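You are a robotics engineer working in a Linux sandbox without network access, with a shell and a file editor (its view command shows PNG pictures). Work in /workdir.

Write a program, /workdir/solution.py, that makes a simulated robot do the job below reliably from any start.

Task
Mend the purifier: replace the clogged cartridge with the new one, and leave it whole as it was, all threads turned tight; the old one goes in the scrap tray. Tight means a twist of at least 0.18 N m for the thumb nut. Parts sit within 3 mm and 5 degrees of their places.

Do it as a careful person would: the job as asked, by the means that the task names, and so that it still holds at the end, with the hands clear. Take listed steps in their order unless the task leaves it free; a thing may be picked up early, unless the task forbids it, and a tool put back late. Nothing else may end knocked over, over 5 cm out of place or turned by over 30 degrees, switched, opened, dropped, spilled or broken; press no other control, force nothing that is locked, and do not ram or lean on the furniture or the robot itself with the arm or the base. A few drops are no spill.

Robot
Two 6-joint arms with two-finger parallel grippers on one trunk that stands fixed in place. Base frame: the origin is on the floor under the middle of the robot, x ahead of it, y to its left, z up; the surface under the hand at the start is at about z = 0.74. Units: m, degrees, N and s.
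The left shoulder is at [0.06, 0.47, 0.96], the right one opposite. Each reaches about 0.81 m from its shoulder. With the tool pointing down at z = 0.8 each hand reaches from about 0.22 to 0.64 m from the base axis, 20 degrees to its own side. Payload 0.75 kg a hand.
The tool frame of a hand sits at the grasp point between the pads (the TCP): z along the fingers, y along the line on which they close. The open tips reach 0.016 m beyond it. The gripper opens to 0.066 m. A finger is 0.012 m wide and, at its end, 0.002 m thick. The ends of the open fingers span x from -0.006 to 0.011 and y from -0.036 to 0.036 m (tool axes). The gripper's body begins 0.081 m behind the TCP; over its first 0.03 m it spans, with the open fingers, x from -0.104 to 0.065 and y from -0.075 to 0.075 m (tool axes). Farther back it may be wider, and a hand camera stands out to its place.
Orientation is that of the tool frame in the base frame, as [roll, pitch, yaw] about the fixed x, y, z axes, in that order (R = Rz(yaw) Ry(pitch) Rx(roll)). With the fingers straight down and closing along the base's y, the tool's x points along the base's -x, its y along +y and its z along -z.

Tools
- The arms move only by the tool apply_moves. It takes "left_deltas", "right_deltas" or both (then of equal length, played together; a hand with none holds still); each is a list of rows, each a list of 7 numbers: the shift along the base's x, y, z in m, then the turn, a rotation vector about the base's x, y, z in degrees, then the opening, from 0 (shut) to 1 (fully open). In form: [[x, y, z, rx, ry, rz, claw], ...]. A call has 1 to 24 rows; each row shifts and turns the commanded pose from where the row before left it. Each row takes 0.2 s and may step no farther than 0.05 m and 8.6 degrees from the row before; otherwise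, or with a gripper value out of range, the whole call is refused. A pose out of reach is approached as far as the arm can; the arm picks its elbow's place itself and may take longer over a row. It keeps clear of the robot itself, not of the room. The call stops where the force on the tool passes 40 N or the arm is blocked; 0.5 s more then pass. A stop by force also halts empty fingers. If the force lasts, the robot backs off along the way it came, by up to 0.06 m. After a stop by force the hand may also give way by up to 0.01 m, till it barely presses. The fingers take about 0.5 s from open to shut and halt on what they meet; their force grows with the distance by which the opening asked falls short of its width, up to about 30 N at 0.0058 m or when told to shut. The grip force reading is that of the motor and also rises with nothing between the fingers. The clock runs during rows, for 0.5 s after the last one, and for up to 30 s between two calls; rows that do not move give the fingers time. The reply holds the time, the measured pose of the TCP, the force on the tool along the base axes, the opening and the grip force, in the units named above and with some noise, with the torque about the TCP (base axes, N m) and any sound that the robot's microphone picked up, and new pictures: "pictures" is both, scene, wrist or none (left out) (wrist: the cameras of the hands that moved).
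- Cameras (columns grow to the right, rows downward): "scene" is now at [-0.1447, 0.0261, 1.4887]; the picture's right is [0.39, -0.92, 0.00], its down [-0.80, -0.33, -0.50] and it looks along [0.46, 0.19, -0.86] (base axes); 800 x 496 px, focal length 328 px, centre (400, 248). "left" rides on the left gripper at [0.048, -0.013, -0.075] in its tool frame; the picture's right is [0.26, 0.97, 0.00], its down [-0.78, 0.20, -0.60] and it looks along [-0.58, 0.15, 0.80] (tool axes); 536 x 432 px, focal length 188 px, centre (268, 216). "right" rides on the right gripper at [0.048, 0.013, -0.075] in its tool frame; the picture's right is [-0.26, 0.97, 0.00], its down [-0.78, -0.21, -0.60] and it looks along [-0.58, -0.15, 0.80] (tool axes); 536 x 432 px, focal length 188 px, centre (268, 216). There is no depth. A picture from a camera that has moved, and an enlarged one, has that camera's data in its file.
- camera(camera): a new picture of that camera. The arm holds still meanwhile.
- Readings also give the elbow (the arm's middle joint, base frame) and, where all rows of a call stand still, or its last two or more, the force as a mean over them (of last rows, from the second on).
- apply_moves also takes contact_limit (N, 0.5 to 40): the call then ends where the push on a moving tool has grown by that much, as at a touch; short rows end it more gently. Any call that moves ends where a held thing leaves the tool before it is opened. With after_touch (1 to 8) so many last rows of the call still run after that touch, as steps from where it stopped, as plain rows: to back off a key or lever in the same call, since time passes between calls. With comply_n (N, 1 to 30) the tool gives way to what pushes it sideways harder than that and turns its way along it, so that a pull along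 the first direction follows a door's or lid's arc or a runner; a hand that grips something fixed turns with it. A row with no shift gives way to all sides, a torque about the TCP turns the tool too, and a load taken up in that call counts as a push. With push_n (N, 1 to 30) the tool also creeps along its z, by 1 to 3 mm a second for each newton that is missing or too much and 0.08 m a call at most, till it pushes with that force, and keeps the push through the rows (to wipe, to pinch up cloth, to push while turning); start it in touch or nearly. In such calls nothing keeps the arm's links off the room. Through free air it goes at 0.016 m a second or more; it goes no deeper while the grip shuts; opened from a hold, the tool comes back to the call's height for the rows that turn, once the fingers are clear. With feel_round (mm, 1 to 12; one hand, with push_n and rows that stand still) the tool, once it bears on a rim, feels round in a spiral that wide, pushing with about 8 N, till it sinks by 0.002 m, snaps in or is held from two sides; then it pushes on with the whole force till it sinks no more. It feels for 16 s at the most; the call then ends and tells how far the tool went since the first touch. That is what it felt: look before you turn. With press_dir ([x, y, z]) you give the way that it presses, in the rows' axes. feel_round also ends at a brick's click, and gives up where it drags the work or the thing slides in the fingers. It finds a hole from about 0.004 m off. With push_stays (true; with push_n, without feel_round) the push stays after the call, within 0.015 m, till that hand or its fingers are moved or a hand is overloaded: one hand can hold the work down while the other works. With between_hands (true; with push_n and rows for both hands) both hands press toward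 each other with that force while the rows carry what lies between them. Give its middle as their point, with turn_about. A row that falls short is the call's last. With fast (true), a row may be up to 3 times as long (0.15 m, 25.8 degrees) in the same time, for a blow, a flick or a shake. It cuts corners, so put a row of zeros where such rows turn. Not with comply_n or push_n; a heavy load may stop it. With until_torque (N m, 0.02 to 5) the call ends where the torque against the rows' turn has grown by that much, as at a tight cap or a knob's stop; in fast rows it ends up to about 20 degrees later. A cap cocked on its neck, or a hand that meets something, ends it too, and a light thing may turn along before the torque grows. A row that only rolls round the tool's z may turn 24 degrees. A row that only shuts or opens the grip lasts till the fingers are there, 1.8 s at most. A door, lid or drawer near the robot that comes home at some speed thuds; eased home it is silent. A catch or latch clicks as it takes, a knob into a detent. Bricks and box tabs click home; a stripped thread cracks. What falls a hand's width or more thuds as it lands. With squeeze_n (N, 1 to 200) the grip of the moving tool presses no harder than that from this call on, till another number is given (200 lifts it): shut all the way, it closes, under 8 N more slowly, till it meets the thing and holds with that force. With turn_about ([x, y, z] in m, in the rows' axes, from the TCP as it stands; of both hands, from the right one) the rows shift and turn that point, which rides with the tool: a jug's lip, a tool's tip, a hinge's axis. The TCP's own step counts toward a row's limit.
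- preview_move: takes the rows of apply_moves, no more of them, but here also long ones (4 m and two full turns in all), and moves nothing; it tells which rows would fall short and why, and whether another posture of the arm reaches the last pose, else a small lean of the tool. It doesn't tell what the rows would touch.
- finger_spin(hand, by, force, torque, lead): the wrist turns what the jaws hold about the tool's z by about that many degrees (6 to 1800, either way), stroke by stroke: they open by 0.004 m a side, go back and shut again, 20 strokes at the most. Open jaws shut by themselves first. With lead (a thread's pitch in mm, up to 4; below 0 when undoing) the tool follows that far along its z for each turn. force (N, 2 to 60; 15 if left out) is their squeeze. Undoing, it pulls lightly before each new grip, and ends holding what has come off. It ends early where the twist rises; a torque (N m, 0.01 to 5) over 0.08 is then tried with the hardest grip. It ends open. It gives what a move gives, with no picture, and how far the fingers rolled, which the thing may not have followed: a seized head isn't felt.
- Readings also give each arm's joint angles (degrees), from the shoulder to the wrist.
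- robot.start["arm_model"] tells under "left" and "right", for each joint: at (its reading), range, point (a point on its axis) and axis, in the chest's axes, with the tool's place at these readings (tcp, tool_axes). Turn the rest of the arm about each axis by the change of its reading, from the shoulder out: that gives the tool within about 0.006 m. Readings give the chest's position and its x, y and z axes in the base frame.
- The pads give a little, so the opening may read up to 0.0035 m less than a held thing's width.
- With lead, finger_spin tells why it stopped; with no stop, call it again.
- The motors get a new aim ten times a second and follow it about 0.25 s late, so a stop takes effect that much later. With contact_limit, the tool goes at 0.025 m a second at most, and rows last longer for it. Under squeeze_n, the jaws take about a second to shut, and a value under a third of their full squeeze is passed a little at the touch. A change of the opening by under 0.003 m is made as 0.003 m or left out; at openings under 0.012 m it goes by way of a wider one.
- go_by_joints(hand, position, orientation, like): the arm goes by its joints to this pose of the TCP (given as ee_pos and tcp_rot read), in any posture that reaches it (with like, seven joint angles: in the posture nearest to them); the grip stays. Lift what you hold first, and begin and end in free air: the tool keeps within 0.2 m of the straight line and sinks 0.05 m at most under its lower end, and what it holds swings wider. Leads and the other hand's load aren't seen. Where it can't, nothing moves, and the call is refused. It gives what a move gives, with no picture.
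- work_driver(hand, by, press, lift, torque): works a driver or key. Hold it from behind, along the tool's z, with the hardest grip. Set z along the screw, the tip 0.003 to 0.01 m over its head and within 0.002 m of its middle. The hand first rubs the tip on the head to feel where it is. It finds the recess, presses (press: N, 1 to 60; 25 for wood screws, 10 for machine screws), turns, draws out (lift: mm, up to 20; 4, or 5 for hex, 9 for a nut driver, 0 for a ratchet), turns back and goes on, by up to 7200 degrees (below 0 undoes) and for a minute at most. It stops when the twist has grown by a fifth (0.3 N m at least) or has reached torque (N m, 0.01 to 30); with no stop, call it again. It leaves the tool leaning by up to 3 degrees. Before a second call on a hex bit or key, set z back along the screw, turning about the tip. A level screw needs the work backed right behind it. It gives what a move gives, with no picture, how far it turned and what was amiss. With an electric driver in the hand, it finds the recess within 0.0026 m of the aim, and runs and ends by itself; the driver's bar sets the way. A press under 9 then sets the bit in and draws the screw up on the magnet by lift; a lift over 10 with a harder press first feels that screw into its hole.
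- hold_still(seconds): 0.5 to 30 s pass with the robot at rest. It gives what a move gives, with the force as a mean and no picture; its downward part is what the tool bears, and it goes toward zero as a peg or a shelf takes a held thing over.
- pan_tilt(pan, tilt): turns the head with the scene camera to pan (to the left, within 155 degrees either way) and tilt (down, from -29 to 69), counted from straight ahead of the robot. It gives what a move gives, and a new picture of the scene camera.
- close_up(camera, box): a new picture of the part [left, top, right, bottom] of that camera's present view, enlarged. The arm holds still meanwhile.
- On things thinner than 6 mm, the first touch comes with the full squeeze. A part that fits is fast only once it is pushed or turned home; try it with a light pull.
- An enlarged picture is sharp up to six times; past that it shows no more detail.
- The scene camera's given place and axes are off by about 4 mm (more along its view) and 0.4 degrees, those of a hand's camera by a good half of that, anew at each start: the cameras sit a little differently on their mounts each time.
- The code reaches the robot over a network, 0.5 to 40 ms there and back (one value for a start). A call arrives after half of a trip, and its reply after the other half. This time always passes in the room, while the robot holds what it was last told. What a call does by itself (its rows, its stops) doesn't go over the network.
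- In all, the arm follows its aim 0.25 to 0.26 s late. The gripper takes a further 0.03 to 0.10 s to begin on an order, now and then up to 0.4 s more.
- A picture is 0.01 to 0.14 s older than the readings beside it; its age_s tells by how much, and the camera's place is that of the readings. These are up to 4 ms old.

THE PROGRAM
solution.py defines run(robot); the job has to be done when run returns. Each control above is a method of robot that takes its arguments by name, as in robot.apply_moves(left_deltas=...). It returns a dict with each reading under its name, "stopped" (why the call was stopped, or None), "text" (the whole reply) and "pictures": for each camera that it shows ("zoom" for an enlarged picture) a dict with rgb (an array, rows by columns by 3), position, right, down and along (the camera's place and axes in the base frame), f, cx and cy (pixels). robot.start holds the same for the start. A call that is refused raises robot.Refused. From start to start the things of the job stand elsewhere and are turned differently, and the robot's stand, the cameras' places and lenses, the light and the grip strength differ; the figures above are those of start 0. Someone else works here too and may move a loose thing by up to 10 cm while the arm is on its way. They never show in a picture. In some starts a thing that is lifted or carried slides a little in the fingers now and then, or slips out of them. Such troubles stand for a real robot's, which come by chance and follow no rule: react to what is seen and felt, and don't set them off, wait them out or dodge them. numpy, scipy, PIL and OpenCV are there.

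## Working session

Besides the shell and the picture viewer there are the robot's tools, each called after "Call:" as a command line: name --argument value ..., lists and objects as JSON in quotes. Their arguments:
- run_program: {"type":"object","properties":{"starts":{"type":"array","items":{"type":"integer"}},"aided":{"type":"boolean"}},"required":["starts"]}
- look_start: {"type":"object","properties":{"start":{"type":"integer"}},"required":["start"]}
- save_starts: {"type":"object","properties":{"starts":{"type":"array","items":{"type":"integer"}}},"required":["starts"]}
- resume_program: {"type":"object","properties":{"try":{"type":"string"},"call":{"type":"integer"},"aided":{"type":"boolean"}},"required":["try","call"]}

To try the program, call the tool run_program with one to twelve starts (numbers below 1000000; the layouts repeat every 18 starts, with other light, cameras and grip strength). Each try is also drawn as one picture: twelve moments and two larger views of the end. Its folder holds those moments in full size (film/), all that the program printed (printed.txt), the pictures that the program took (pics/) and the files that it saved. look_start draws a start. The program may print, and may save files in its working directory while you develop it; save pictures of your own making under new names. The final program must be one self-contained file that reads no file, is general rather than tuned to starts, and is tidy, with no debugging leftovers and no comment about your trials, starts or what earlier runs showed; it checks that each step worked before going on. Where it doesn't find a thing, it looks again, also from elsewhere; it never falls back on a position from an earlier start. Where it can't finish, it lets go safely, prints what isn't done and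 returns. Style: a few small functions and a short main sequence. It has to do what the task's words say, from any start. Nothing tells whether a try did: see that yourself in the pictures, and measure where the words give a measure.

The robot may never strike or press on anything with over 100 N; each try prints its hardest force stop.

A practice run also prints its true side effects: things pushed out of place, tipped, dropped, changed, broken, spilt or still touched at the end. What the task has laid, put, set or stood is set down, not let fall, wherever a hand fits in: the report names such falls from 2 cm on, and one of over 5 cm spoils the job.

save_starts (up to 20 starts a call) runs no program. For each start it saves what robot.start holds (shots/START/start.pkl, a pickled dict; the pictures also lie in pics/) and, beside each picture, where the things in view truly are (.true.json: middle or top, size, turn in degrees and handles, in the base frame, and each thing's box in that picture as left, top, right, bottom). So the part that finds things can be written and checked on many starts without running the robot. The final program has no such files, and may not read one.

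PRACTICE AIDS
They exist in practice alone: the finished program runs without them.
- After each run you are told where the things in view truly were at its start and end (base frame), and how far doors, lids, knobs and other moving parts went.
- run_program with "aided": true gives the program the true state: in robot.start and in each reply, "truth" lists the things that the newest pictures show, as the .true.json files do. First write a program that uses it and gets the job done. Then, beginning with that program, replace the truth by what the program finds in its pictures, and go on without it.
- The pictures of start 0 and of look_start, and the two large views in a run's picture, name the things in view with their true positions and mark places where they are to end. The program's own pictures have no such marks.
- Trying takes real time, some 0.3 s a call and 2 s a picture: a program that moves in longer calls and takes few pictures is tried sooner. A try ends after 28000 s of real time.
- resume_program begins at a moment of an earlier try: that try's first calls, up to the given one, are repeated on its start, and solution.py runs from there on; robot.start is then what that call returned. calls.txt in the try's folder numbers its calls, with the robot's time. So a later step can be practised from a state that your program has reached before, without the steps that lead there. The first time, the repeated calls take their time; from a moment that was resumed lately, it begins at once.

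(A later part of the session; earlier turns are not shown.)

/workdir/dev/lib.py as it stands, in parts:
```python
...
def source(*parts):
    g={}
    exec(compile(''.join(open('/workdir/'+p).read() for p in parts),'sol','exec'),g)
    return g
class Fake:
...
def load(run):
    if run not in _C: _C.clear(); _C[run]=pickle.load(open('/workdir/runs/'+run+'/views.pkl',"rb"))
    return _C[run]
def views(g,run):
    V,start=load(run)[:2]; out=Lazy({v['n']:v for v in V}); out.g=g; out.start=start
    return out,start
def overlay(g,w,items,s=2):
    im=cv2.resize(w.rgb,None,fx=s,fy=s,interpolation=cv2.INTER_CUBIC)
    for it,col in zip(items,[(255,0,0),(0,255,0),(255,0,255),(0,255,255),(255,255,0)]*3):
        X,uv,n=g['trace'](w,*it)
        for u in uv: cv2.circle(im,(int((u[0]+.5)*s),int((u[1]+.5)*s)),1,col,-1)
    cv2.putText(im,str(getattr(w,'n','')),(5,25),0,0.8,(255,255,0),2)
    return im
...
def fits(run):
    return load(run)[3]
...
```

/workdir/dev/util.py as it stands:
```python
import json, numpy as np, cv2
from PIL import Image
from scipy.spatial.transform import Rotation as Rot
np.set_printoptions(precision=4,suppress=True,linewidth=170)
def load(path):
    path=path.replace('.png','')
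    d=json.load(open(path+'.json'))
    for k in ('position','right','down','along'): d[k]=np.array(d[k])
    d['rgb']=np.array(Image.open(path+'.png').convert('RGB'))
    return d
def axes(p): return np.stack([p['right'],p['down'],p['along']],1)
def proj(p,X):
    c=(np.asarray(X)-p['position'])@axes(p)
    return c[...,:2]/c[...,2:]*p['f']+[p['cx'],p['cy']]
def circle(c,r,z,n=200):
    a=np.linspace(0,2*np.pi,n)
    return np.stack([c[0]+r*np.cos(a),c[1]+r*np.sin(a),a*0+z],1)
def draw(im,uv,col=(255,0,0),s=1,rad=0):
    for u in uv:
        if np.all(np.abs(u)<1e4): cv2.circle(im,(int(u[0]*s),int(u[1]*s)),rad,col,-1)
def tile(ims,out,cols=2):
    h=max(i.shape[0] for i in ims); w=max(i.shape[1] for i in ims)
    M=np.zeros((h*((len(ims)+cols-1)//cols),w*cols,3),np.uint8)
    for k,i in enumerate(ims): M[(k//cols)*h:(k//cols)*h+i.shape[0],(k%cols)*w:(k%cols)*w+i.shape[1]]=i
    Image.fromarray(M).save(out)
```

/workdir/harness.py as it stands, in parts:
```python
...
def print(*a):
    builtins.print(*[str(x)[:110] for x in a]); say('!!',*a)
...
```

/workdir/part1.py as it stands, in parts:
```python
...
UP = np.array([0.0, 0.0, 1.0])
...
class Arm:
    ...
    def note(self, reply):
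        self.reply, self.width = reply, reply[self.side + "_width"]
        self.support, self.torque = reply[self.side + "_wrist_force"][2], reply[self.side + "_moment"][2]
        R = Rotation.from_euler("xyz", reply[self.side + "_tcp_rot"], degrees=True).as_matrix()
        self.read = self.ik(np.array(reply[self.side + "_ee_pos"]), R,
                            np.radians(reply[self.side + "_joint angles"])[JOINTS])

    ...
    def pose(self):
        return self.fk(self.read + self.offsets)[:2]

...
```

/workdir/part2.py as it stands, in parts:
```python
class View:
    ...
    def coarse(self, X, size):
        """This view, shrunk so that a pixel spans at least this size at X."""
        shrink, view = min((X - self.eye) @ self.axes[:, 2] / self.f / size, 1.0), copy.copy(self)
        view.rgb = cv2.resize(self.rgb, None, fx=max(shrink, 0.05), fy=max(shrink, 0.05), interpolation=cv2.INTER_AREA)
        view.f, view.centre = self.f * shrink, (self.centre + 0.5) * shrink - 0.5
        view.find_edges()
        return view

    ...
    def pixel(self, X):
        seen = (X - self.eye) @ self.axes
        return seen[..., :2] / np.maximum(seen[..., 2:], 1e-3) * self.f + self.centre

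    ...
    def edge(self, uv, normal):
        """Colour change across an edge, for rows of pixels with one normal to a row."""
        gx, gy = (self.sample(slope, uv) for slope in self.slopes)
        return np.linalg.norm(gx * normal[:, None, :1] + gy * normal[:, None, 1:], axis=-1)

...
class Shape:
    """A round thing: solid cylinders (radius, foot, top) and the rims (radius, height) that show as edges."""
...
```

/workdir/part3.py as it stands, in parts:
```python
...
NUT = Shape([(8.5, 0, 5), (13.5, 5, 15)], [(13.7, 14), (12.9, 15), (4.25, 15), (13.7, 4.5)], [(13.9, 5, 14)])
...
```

View /tmp/a.png

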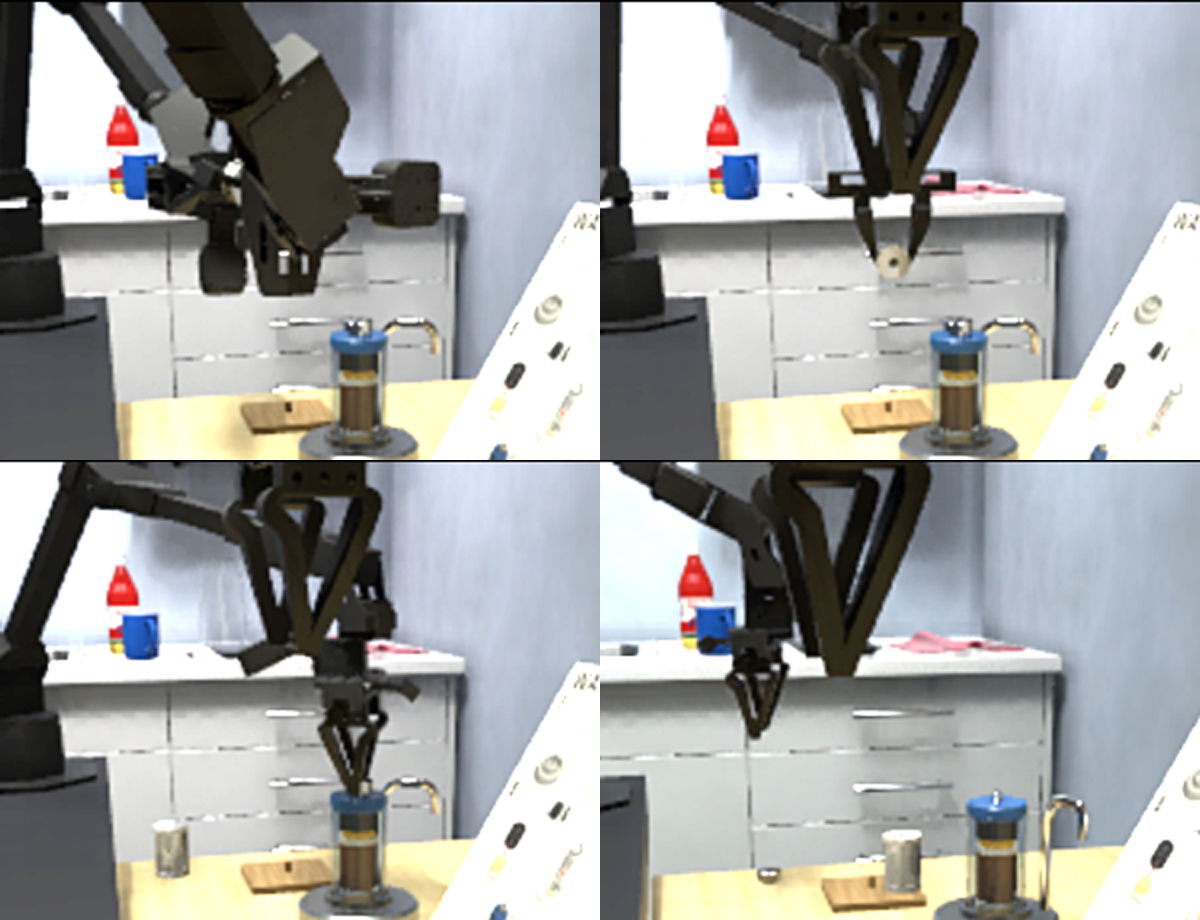

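```bash
cd /workdir
cd dev; cat > nutup.py <<'E'
# upright against upside-down nut, on the views of a loose nut
from lib import *
g=source('part1.py','part2.py','part3.py'); Shape=g['Shape']; UP=g['UP']
UPR=g['NUT']
CANDS={'a':Shape([(8.5,0,5),(13.5,5,15)],[(13.7,14),(12.9,15),(4.25,15),(13.7,4.5),(5.1,0)],[(13.9,5,14)]),
 'b':Shape([(8.5,0,5),(13.5,5,15)],[(13.7,14),(12.9,15),(4.25,15),(13.7,4.5),(5.1,0),(8.5,0.5)],[(13.9,5,14),(8.5,0,5)])}
F=np.diag([1.,-1,-1])
for run in sys.argv[1:]:
    V,_=views(g,run); out=[]
    for f in fits(run):
        if abs(f['shape'][0][-1][0]-0.0135)>1e-4 or len(f['shape'][0])!=2 or f['out'][0]<0.4 or f['out'][1][2]>0.76: continue
        w=V[f['n']]; p=np.r_[f['out'][1][:2],0.74]; t=[t['tilt'] for t in w.truth if 'nut' in t['name']]
        s=f"  {run[4:]} #{f['n']} d={np.linalg.norm(w.eye-p)*1000:.0f} tilt={t}"
        for k,S in CANDS.items():
            a=g['fit'](w,S,p+UP*.006,np.eye(3),0.025,0.008,0.003); b=g['fit'](w,S,p+UP*.021,F,0.025,0.008,0.003)
            s+=f" | {k}: up {a[0]:.2f} z{(a[1][2]-.74)*1000:.1f} down {b[0]:.2f} z{(b[1][2]-.755)*1000:.1f}"
        print(s,flush=True)
E
python nutup.py 021_start162 021_start173 021_start148 021_start150 021_start160 021_start163 021_start158
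```

```text
  start162 #176 d=151 tilt=[0] | a: up 0.59 z-2.4 down 0.42 z1.0 | b: up 0.59 z-2.3 down 0.33 z1.3
  start162 #607 d=200 tilt=[0] | a: up 0.53 z-2.6 down 0.42 z-6.6 | b: up 0.54 z-2.4 down 0.32 z-6.4
  start162 #609 d=135 tilt=[0] | a: up 0.60 z-1.2 down 0.42 z1.2 | b: up 0.58 z-1.0 down 0.33 z1.5
  start162 #625 d=403 tilt=[180] | a: up 0.67 z-4.1 down 0.69 z-5.7 | b: up 0.67 z-4.0 down 0.59 z-2.8
  start162 #630 d=197 tilt=[180] | a: up 0.51 z-6.0 down 0.60 z-6.9 | b: up 0.51 z-6.0 down 0.43 z-8.7
  start162 #632 d=130 tilt=[180] | a: up 0.50 z-3.8 down 0.45 z-5.3 | b: up 0.49 z-3.9 down 0.25 z0.7
  start162 #776 d=146 tilt=[180] | a: up 0.48 z-6.9 down 0.48 z-6.6 | b: up 0.47 z-6.9 down 0.27 z1.6
  start162 #782 d=393 tilt=[180] | a: up 0.62 z-5.6 down 0.70 z-12.9 | b: up 0.61 z-4.1 down 0.56 z-5.5
  start162 #787 d=198 tilt=[180] | a: up 0.48 z-5.1 down 0.58 z-9.0 | b: up 0.48 z-5.2 down 0.43 z-8.2
  start162 #789 d=133 tilt=[180] | a: up 0.44 z-2.4 down 0.52 z-6.5 | b: up 0.44 z-2.3 down 0.40 z1.1
  start162 #806 d=394 tilt=[180] | a: up 0.62 z-6.3 down 0.71 z-12.8 | b: up 0.62 z-6.3 down 0.57 z-6.0
  start162 #811 d=195 tilt=[180] | a: up 0.49 z-5.4 down 0.58 z-8.2 | b: up 0.49 z-5.5 down 0.42 z-8.9
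  start162 #813 d=131 tilt=[180] | a: up 0.43 z-1.9 down 0.48 z-6.4 | b: up 0.41 z-0.8 down 0.29 z1.9
  start162 #830 d=391 tilt=[180] | a: up 0.60 z-6.3 down 0.72 z-13.8 | b: up 0.60 z-6.3 down 0.56 z-6.2
  start162 #837 d=511 tilt=[180] | a: up 0.58 z0.3 down 0.66 z-2.1 | b: up 0.58 z0.4 down 0.66 z-0.5
  start162 #844 d=437 tilt=[180] | a: up 0.59 z-3.4 down 0.69 z-5.1 | b: up 0.59 z-3.3 down 0.61 z0.0
  start162 #847 d=492 tilt=[180] | a: up 0.25 z2.7 down 0.22 z7.6 | b: up 0.24 z2.2 down 0.28 z2.5
  start162 #851 d=408 tilt=[180] | a: up 0.61 z-3.2 down 0.69 z-13.3 | b: up 0.61 z-3.2 down 0.55 z-6.0
  start162 #856 d=199 tilt=[180] | a: up 0.49 z-4.7 down 0.56 z-8.9 | b: up 0.49 z-4.5 down 0.40 z-8.4
  start162 #858 d=133 tilt=[180] | a: up 0.44 z-2.2 down 0.49 z-6.8 | b: up 0.44 z-2.5 down 0.42 z1.6
  start173 #181 d=146 tilt=[0] | a: up 0.56 z-1.0 down 0.44 z0.1 | b: up 0.56 z-1.0 down 0.33 z0.1
  start173 #680 d=200 tilt=[0] | a: up 0.54 z-4.4 down 0.46 z-5.3 | b: up 0.54 z-4.4 down 0.31 z-5.6
  start173 #682 d=132 tilt=[0] | a: up 0.55 z-2.5 down 0.36 z-4.1 | b: up 0.55 z-2.5 down 0.32 z-6.1
  start173 #715 d=145 tilt=[0] | a: up 0.56 z-0.8 down 0.45 z0.6 | b: up 0.56 z-1.0 down 0.32 z-1.5
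  start173 #721 d=388 tilt=[0] | a: up 0.72 z-6.5 down 0.66 z-9.3 | b: up 0.72 z-6.5 down 0.47 z-7.5
  start173 #726 d=196 tilt=[0] | a: up 0.56 z-2.9 down 0.45 z-4.5 | b: up 0.56 z-3.6 down 0.28 z-0.9
  start173 #728 d=128 tilt=[0] | a: up 0.44 z0.1 down 0.39 z-6.1 | b: up 0.43 z-0.1 down 0.24 z-3.4
  start148 #240 d=144 tilt=[0] | a: up 0.56 z1.0 down 0.45 z2.1 | b: up 0.55 z1.2 down 0.35 z1.9
  start148 #653 d=204 tilt=[0] | a: up 0.55 z-1.3 down 0.44 z-2.8 | b: up 0.54 z-1.3 down 0.32 z-2.9
  start148 #655 d=139 tilt=[0] | a: up 0.59 z-0.7 down 0.46 z2.2 | b: up 0.59 z-0.6 down 0.35 z1.6
  start150 #217 d=148 tilt=[0] | a: up 0.61 z-2.0 down 0.49 z-0.2 | b: up 0.61 z-2.1 down 0.35 z-2.6
  start150 #661 d=201 tilt=[0] | a: up 0.56 z-2.3 down 0.44 z-4.0 | b: up 0.57 z-2.4 down 0.35 z-3.8
  start150 #663 d=133 tilt=[0] | a: up 0.58 z-0.9 down 0.48 z1.4 | b: up 0.57 z-0.9 down 0.34 z-1.6
  start160 #245 d=154 tilt=[0] | a: up 0.57 z-2.1 down 0.43 z-2.1 | b: up 0.56 z-0.7 down 0.32 z0.3
  start160 #631 d=205 tilt=[0] | a: up 0.58 z-4.3 down 0.50 z-4.3 | b: up 0.58 z-4.4 down 0.37 z-3.4
  start160 #633 d=139 tilt=[0] | a: up 0.59 z-1.6 down 0.47 z-0.1 | b: up 0.58 z-1.4 down 0.23 z1.4
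  start163 #256 d=148 tilt=[0] | a: up 0.61 z-1.8 down 0.47 z0.3 | b: up 0.60 z-1.8 down 0.36 z1.2
  start163 #645 d=199 tilt=[0] | a: up 0.54 z-4.9 down 0.44 z-7.1 | b: up 0.54 z-4.9 down 0.33 z-7.0
  start163 #647 d=133 tilt=[0] | a: up 0.51 z-1.6 down 0.42 z-5.9 | b: up 0.49 z-1.1 down 0.30 z-5.7
  start158 #185 d=149 tilt=[0] | a: up 0.57 z-3.2 down 0.39 z-3.5 | b: up 0.56 z-3.3 down 0.31 z-3.9
  start158 #575 d=198 tilt=[0] | a: up 0.58 z-4.5 down 0.46 z-3.4 | b: up 0.57 z-4.4 down 0.34 z-3.2
  start158 #577 d=132 tilt=[0] | a: up 0.58 z-2.3 down 0.39 z1.5 | b: up 0.58 z-2.3 down 0.22 z3.1
```

```bash
cd /workdir/dev; cat > nutup2.py <<'E'
from lib import *
g=source('part1.py','part2.py','part3.py'); Shape=g['Shape']; UP=g['UP']; NUT=g['NUT']
rs=np.arange(3.6,9.2,0.2)
def ring_score(w,c,r):
    X,uv,n=g['trace'](w,Shape([],[(r,0)]),c,np.eye(3))
    st=np.linspace(-0.001,0.001,9); sh=np.stack(np.meshgrid(st,st,[0]),-1).reshape(-1,3)
    s=w.edge(w.pixel(X[:,None]+sh),n); return (s/(s+0.04)).mean(0).max()
for run in sys.argv[1:]:
    V,_=views(g,run)
    for f in fits(run):
        if abs(f['shape'][0][-1][0]-0.0135)>1e-4 or len(f['shape'][0])!=2 or f['out'][0]<0.4 or f['out'][1][2]>0.76: continue
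        w=V[f['n']]; p=f['out'][1]; t=[t['tilt'] for t in w.truth if 'nut' in t['name']]; w=w.coarse(p,0.00025)
        a=[ring_score(w,p+UP*.015,r) for r in (4.0,4.25,4.5,4.75,5.0)]; b=[ring_score(w,p+UP*.0195,r) for r in (4.25,4.5,4.75,5.0,5.25,5.5)]
        print(f"{run[9:]} #{f['n']} d={np.linalg.norm(w.eye-p)*1000:.0f} t={t}",(np.array(a)*100).round().astype(int),(np.array(b)*100).round().astype(int),f'{b[4]-a[1]:.2f}',flush=True)
E
python nutup2.py 021_start162 021_start173 021_start148 021_start150 021_start160 021_start163 021_start158
```

```text
162 #176 d=152 t=[0] [76 81 76 62 50] [49 50 45 41 36 33] -0.44
162 #607 d=202 t=[0] [88 88 82 64 49] [83 68 53 48 44 42] -0.44
162 #609 d=137 t=[0] [72 78 73 58 46] [39 40 39 37 36 35] -0.42
162 #625 d=406 t=[180] [78 79 82 85 85] [79 84 85 85 84 80] 0.05
162 #630 d=203 t=[180] [75 78 80 81 84] [78 81 82 85 84 75] 0.06
162 #632 d=135 t=[180] [68 71 78 81 74] [74 79 75 74 75 72] 0.04
162 #776 d=152 t=[180] [68 73 78 80 77] [73 80 77 77 79 73] 0.06
162 #782 d=398 t=[180] [80 84 88 90 90] [86 89 90 90 88 84] 0.04
162 #787 d=204 t=[180] [74 76 77 79 85] [76 77 82 86 85 77] 0.09
162 #789 d=139 t=[180] [72 72 78 81 75] [75 80 76 76 76 75] 0.03
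162 #806 d=400 t=[180] [83 83 88 90 90] [85 88 90 90 89 85] 0.05
162 #811 d=201 t=[180] [74 76 78 80 84] [76 79 80 87 87 81] 0.11
162 #813 d=137 t=[180] [69 71 77 80 75] [74 80 77 76 78 76] 0.07
162 #830 d=397 t=[180] [80 84 88 90 90] [85 89 90 90 88 84] 0.04
162 #837 d=510 t=[180] [65 59 62 65 67] [90 91 90 89 86 82] 0.27
162 #844 d=440 t=[180] [69 74 77 79 78] [79 85 88 88 86 79] 0.12
162 #847 d=488 t=[180] [11 11 10 10 10] [10 10  9  9  9 10] -0.01
162 #851 d=412 t=[180] [81 88 91 92 92] [89 92 92 92 90 86] 0.02
162 #856 d=204 t=[180] [75 76 79 80 84] [78 79 81 85 84 73] 0.07
162 #858 d=138 t=[180] [68 69 77 80 75] [75 81 76 74 76 72] 0.07
173 #181 d=147 t=[0] [78 82 75 55 46] [55 50 44 41 38 34] -0.44
173 #680 d=204 t=[0] [83 86 80 59 43] [82 67 46 42 38 36] -0.48
173 #682 d=134 t=[0] [72 76 70 51 45] [41 42 41 39 34 32] -0.42
173 #715 d=147 t=[0] [78 81 74 52 43] [63 53 44 39 36 33] -0.45
173 #721 d=394 t=[0] [91 91 89 83 73] [90 88 81 68 50 45] -0.40
173 #726 d=202 t=[0] [81 86 82 66 45] [81 69 49 42 39 37] -0.47
173 #728 d=131 t=[0] [68 76 72 53 43] [37 36 40 40 36 34] -0.40
148 #240 d=144 t=[0] [75 79 71 51 46] [46 47 45 42 39 37] -0.40
148 #653 d=205 t=[0] [83 87 80 55 44] [81 62 47 43 38 35] -0.48
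148 #655 d=139 t=[0] [72 78 71 50 44] [39 43 43 40 37 35] -0.41
150 #217 d=150 t=[0] [62 66 65 54 46] [55 51 46 44 42 38] -0.24
150 #661 d=203 t=[0] [76 80 75 60 50] [79 69 52 48 45 41] -0.35
150 #663 d=134 t=[0] [58 63 62 52 51] [47 47 51 51 52 51] -0.12
160 #245 d=156 t=[0] [76 80 73 57 50] [65 58 51 45 41 39] -0.39
160 #631 d=208 t=[0] [84 86 81 63 47] [83 71 50 44 40 38] -0.46
160 #633 d=141 t=[0] [78 80 75 57 46] [52 50 46 43 41 40] -0.39
163 #256 d=150 t=[0] [80 83 78 61 47] [57 51 47 42 39 37] -0.44
163 #645 d=203 t=[0] [87 89 84 66 48] [87 76 53 45 40 38] -0.48
163 #647 d=136 t=[0] [61 64 63 53 46] [48 49 47 42 40 39] -0.25
158 #185 d=152 t=[0] [74 80 76 60 49] [64 57 51 46 42 38] -0.38
158 #575 d=202 t=[0] [86 90 87 71 48] [88 78 53 46 41 39] -0.49
158 #577 d=134 t=[0] [67 74 72 58 46] [43 45 43 42 38 38] -0.36
```

```bash
cd /workdir/dev; cat > nutside.py <<'E'
from lib import *
import time
g=source('part1.py','part2.py','part3.py'); Shape=g['Shape']; UP=g['UP']
S=Shape([(8.5,0,5),(13.5,5,15)],[(13.7,14),(12.9,15),(4.25,15),(13.7,4.5),(8.5,0)],[(13.9,5,14),(8.5,0,4.5)])
V,_=views(g,'021_start152'); ims=[]; seen=0
for f in fits('021_start152'):
    if f['n']<237 or f['n']>370: continue
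    w=V[f['n']]; near=np.linalg.norm(f['p'][:2]-[.4915,.161])<0.03
    if not near and f['n']%4: continue
    p=np.r_[f['p'][:2],.74]; t=time.time(); res=[]
    for h in np.radians(np.arange(0,360,30)):
        a=np.array([np.cos(h),np.sin(h),0])
        res.append(g['fit'](w,S,p+UP*.0135-a*.0075,np.c_[UP,np.cross(a,UP),a],0.025,0.005,(0.2,0.003)))
    q,P,R=g['best'](res)
    print(f['n'],near,f"d={np.linalg.norm(w.eye-p)*1000:.0f} stand {f['out'][0]:.2f}",[round(r[0]*100) for r in res],(P*1000).round(1),np.degrees(np.arctan2(R[1,2],R[0,2])).round(),f'{time.time()-t:.1f}s',flush=True)
    if near:
        im=overlay(g,w,[(S,P,R)],4); u=(w.pixel(P)*4).astype(int); im=cv2.getRectSubPix(im,(400,400),(float(u[0]),float(u[1]))); ims.append(im)
tile(ims[:6],'/tmp/a.png',3)
E
python nutside.py
```

```text
240 True d=405 stand 0.43 [48, 46, 45, 59, 41, 46, 48, 49, 48, 71, 47, 43] [490.  167.9 752.7] -95.0 1.5s
248 False d=628 stand 0.31 [42, 46, 37, 51, 42, 33, 40, 39, 52, 53, 33, 36] [ 481.8 -327.5  754.9] -94.0 0.8s
250 True d=467 stand 0.49 [46, 53, 54, 50, 49, 52, 51, 49, 52, 51, 51, 55] [478.1 167.8 752.1] -36.0 1.2s
254 True d=440 stand 0.40 [52, 50, 52, 54, 47, 49, 44, 45, 49, 71, 45, 42] [490.8 167.9 754.6] -94.0 1.3s
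256 False d=491 stand 0.37 [36, 57, 79, 56, 51, 44, 42, 58, 66, 33, 45, 45] [579.1  60.6 752.7] 74.0 0.9s
264 False d=619 stand 0.37 [48, 47, 41, 42, 40, 48, 52, 45, 41, 42, 41, 45] [ 495.2 -125.4  752.9] -170.0 1.2s
268 True d=483 stand 0.45 [48, 42, 48, 60, 50, 46, 44, 45, 48, 68, 48, 48] [491.1 168.6 758.9] -91.0 1.3s
276 False d=504 stand 0.24 [35, 34, 27, 29, 28, 33, 40, 36, 31, 31, 31, 35] [ 206.5 -108.5  753.6] 179.0 1.0s
284 False d=546 stand 0.35 [27, 35, 38, 44, 38, 32, 32, 36, 42, 46, 38, 31] [545.9 207.2 752.8] -102.0 1.2s
292 False d=404 stand 0.30 [39, 28, 31, 28, 32, 33, 43, 31, 32, 32, 28, 36] [191.1 -67.3 752.1] -177.0 1.0s
300 False d=399 stand 0.32 [38, 38, 39, 41, 38, 32, 31, 34, 39, 39, 33, 30] [ 380.7 -235.4  752.4] 86.0 1.2s
308 False d=421 stand 0.29 [34, 26, 32, 28, 30, 32, 31, 32, 33, 33, 33, 30] [ 180.2 -409.3  750.6] 1.0 1.0s
312 False d=415 stand 0.25 [31, 27, 58, 56, 30, 29, 30, 25, 42, 43, 26, 31] [ 486.1 -444.7  748.1] 82.0 1.2s
320 False d=502 stand 0.28 [41, 35, 36, 34, 32, 35, 37, 35, 29, 31, 29, 44] [177.2  66.  752.8] -5.0 1.0s
328 True d=403 stand 0.42 [46, 45, 47, 59, 43, 45, 47, 46, 44, 68, 40, 41] [489.9 167.9 753.8] -94.0 1.2s
336 False d=642 stand 0.38 [46, 47, 38, 53, 37, 32, 36, 48, 57, 41, 44, 40] [ 484.  -344.1  752.6] -97.0 0.8s
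337 True d=468 stand 0.48 [49, 50, 49, 55, 50, 50, 50, 48, 52, 53, 52, 51] [488.5 154.7 748.5] 85.0 1.2s
342 True d=438 stand 0.39 [54, 52, 51, 47, 39, 48, 46, 47, 45, 67, 45, 44] [491.1 168.1 754.2] -94.0 1.2s
344 False d=555 stand 0.29 [37, 35, 28, 24, 25, 25, 36, 28, 22, 19, 19, 39] [630.2 394.6 753.3] -23.0 0.8s
352 False d=475 stand 0.27 [33, 28, 29, 31, 28, 27, 30, 29, 26, 35, 26, 32] [503.6 394.  752.3] -87.0 1.2s
356 True d=481 stand 0.46 [49, 47, 46, 59, 49, 46, 46, 45, 55, 70, 49, 50] [491.3 168.5 758.8] -91.0 1.2s
364 False d=505 stand 0.25 [35, 32, 26, 27, 31, 30, 39, 35, 31, 30, 31, 33] [ 206.6 -109.8  750.9] 177.0 1.0s
366 True d=478 stand 0.45 [71, 59, 57, 25, 63, 61, 60, 61, 53, 37, 62, 58] [482.6 154.6 753.5] 2.0 0.8s
```

View /tmp/a.png

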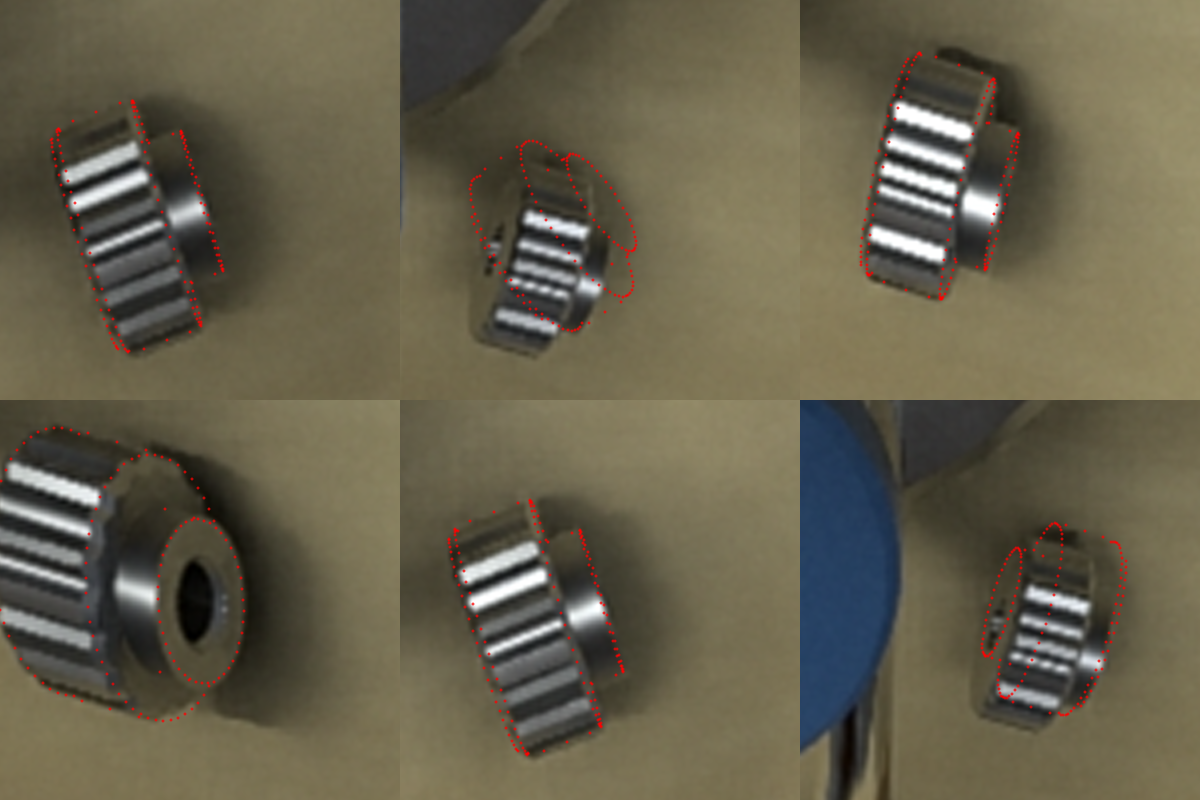

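```bash
cd /workdir/dev; cat > nutside2.py <<'E'
from lib import *
g=source('part1.py','part2.py','part3.py'); Shape=g['Shape']; UP=g['UP']
S=Shape([(8.5,0,5),(13.5,5,15)],[(13.7,14),(12.9,15),(4.25,15),(13.7,4.5),(8.5,0)],[(13.9,5,14),(8.5,0,4.5)])
V,_=views(g,'021_start152'); ims=[]; seen=0
for f in fits('021_start152'):
    if f['n']<237 or f['n']>372: continue
    w=V[f['n']]; near=np.linalg.norm(f['p'][:2]-[.4915,.161])<0.03
    if near and f['n']!=366: continue
    p=np.r_[f['p'][:2],.74]; res=[]
    for h in np.radians(np.arange(0,360,30)):
        a=np.array([np.cos(h),np.sin(h),0])
        res.append(g['fit'](w,S,p+UP*.0135-a*.0075,np.c_[UP,np.cross(a,UP),a],0.025,0.005,(0.2,0.003)))
    q,P,R=g['best'](res)
    if q>0.57:
        print(f['n'],round(q,2),(P*1000).round(1))
        im=overlay(g,w,[(S,P,R)],2); u=(w.pixel(P)*2).astype(int); im=cv2.getRectSubPix(im,(400,400),(float(u[0]),float(u[1]))); ims.append(im)
tile(ims[:9],'/tmp/a.png',3)
E
python nutside2.py
```

```text
256 0.79 [579.1  60.6 752.7]
261 0.6 [430.3  12.9 751.3]
286 0.66 [479.7  -8.9 747.9]
306 0.6 [474.4 -95.2 752.6]
307 0.58 [474.2 -94.8 753.7]
312 0.58 [ 486.1 -444.7  748.1]
314 0.64 [ 671.5 -438.7  749.8]
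315 0.61 [ 517.6 -448.5  751.3]
343 0.6 [546.9  94.8 755.6]
365 0.58 [465.7 389.  753.4]
366 0.71 [482.6 154.6 753.5]
```

View /tmp/a.png

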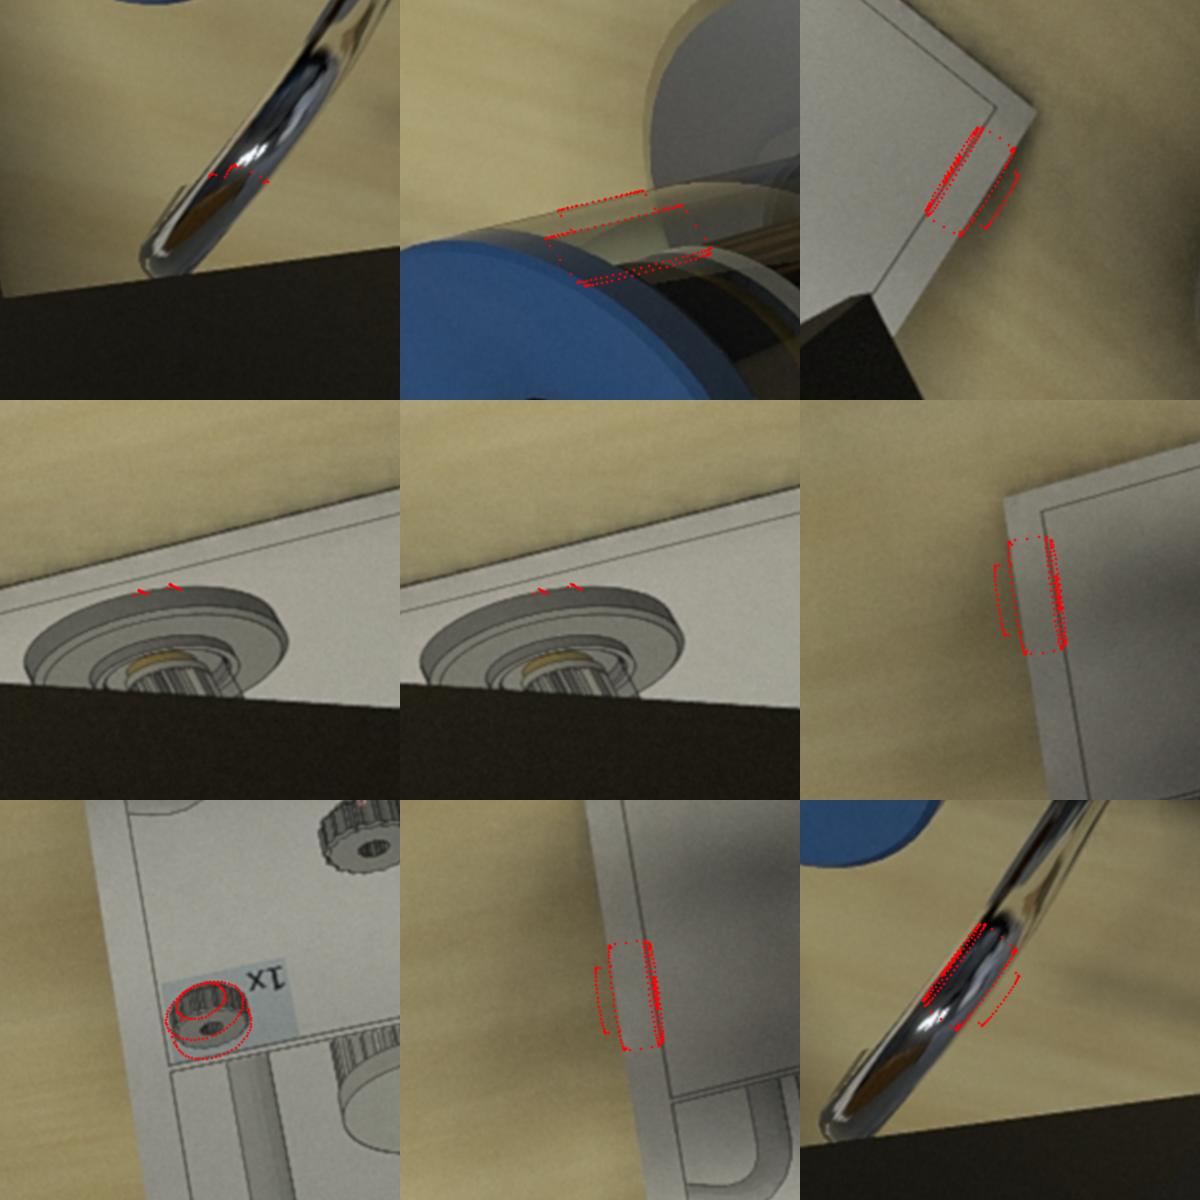

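```bash
cd /workdir/dev; cat > rg2.py <<'E'
# lowest fingertip corner above the ring's believed foot at each grip, with the outcome
from lib import *
import re
g=source('part1.py','part2.py'); F=g['FINGER']; rows=[]
for run in sys.argv[1:]:
    V,start,tape=load(run)[:3]; L=open(f'/workdir/runs/{run}/out.txt').read().split('\n')
    for i,l in enumerate(L):
        m=re.search(r'fit@(\d+).*at=(\[.*?\])',l)
        if m: at=eval(m[2]); nv=int(m[1])
        if l.startswith('> take') and 'ring' in l and '#' in L[i+1]:
            n=int(re.search(r'#(\d+)',L[i+1])[1]); v=[v for v in V if v['n']==nv][0]
            a=g['Arm'](Fake(start),v['side']); a.offsets=v['offsets']; a.note(tape[n][2]); p,R=a.pose
            onrod=abs(at[2])<5 and not 'block' in l and any('fit@' in x and abs(eval(re.search(r'at=(\[.*?\])',x)[1])[2])<5 for x in L[i-12:i])
            foot=at[2]+(90 if at[2]<10 and a.pose[0][2]>.8 else 0)
            tip=(p+F[:2]@R.T)[:,2].min()*1000-740-foot
            rows.append((round(tip,1),run[1:3]+':'+run[9:],'rod' if p[2]>.8 else 'blk',round(np.degrees(np.arcsin(R[2,0]))),a.width))
rows.sort(); print(len(rows))
for r in rows[:26]+rows[-8:]: print(*r)
E
python rg2.py $(cd ../runs; ls -d 014_* 019_* 020_* 021_*)
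```

```text
98
0.8 21:148 blk -12 0.0328
0.9 21:148 blk -12 0.0322
0.9 21:150 blk -12 0.0321
1.0 14:127 rod 0 0.0319
1.0 19:136 blk -6 0.0319
1.0 21:150 rod -12 0.0373
1.0 21:150 rod -12 0.0373
1.1 21:148 rod -12 0.0322
1.2 21:150 rod -12 0.037
1.2 21:157 blk 0 0.0328
1.4 19:138 blk -6 0.0328
1.4 20:146 rod -6 0.0322
1.4 21:159 rod -6 0.0327
1.5 14:135 rod 0 0.0329
1.5 14:137 rod 0 0.0327
1.5 19:132 rod -12 0.0324
1.6 14:123 rod -6 0.0318
1.6 20:126 blk 0 0.0328
1.6 20:144 blk -1 0.0328
1.7 14:123 blk -6 0.0318
1.7 20:142 blk 0 0.0323
1.7 21:173 rod 0 0.0326
1.8 14:122 blk 0 0.0328
1.8 14:130 rod -12 0.0322
1.8 19:129 rod 0 0.0328
1.8 19:141 rod -6 0.0328
3.5 19:139 rod 0 0.0329
3.5 20:144 rod 0 0.0328
3.6 14:134 rod 0 0.0321
3.7 21:156 rod 0 0.0328
4.2 21:157 rod 0 0.0328
4.4 14:134 blk 0 0.0327
4.9 14:125 rod 0 0.0322
5.0 20:155 rod 0 0.0328
```

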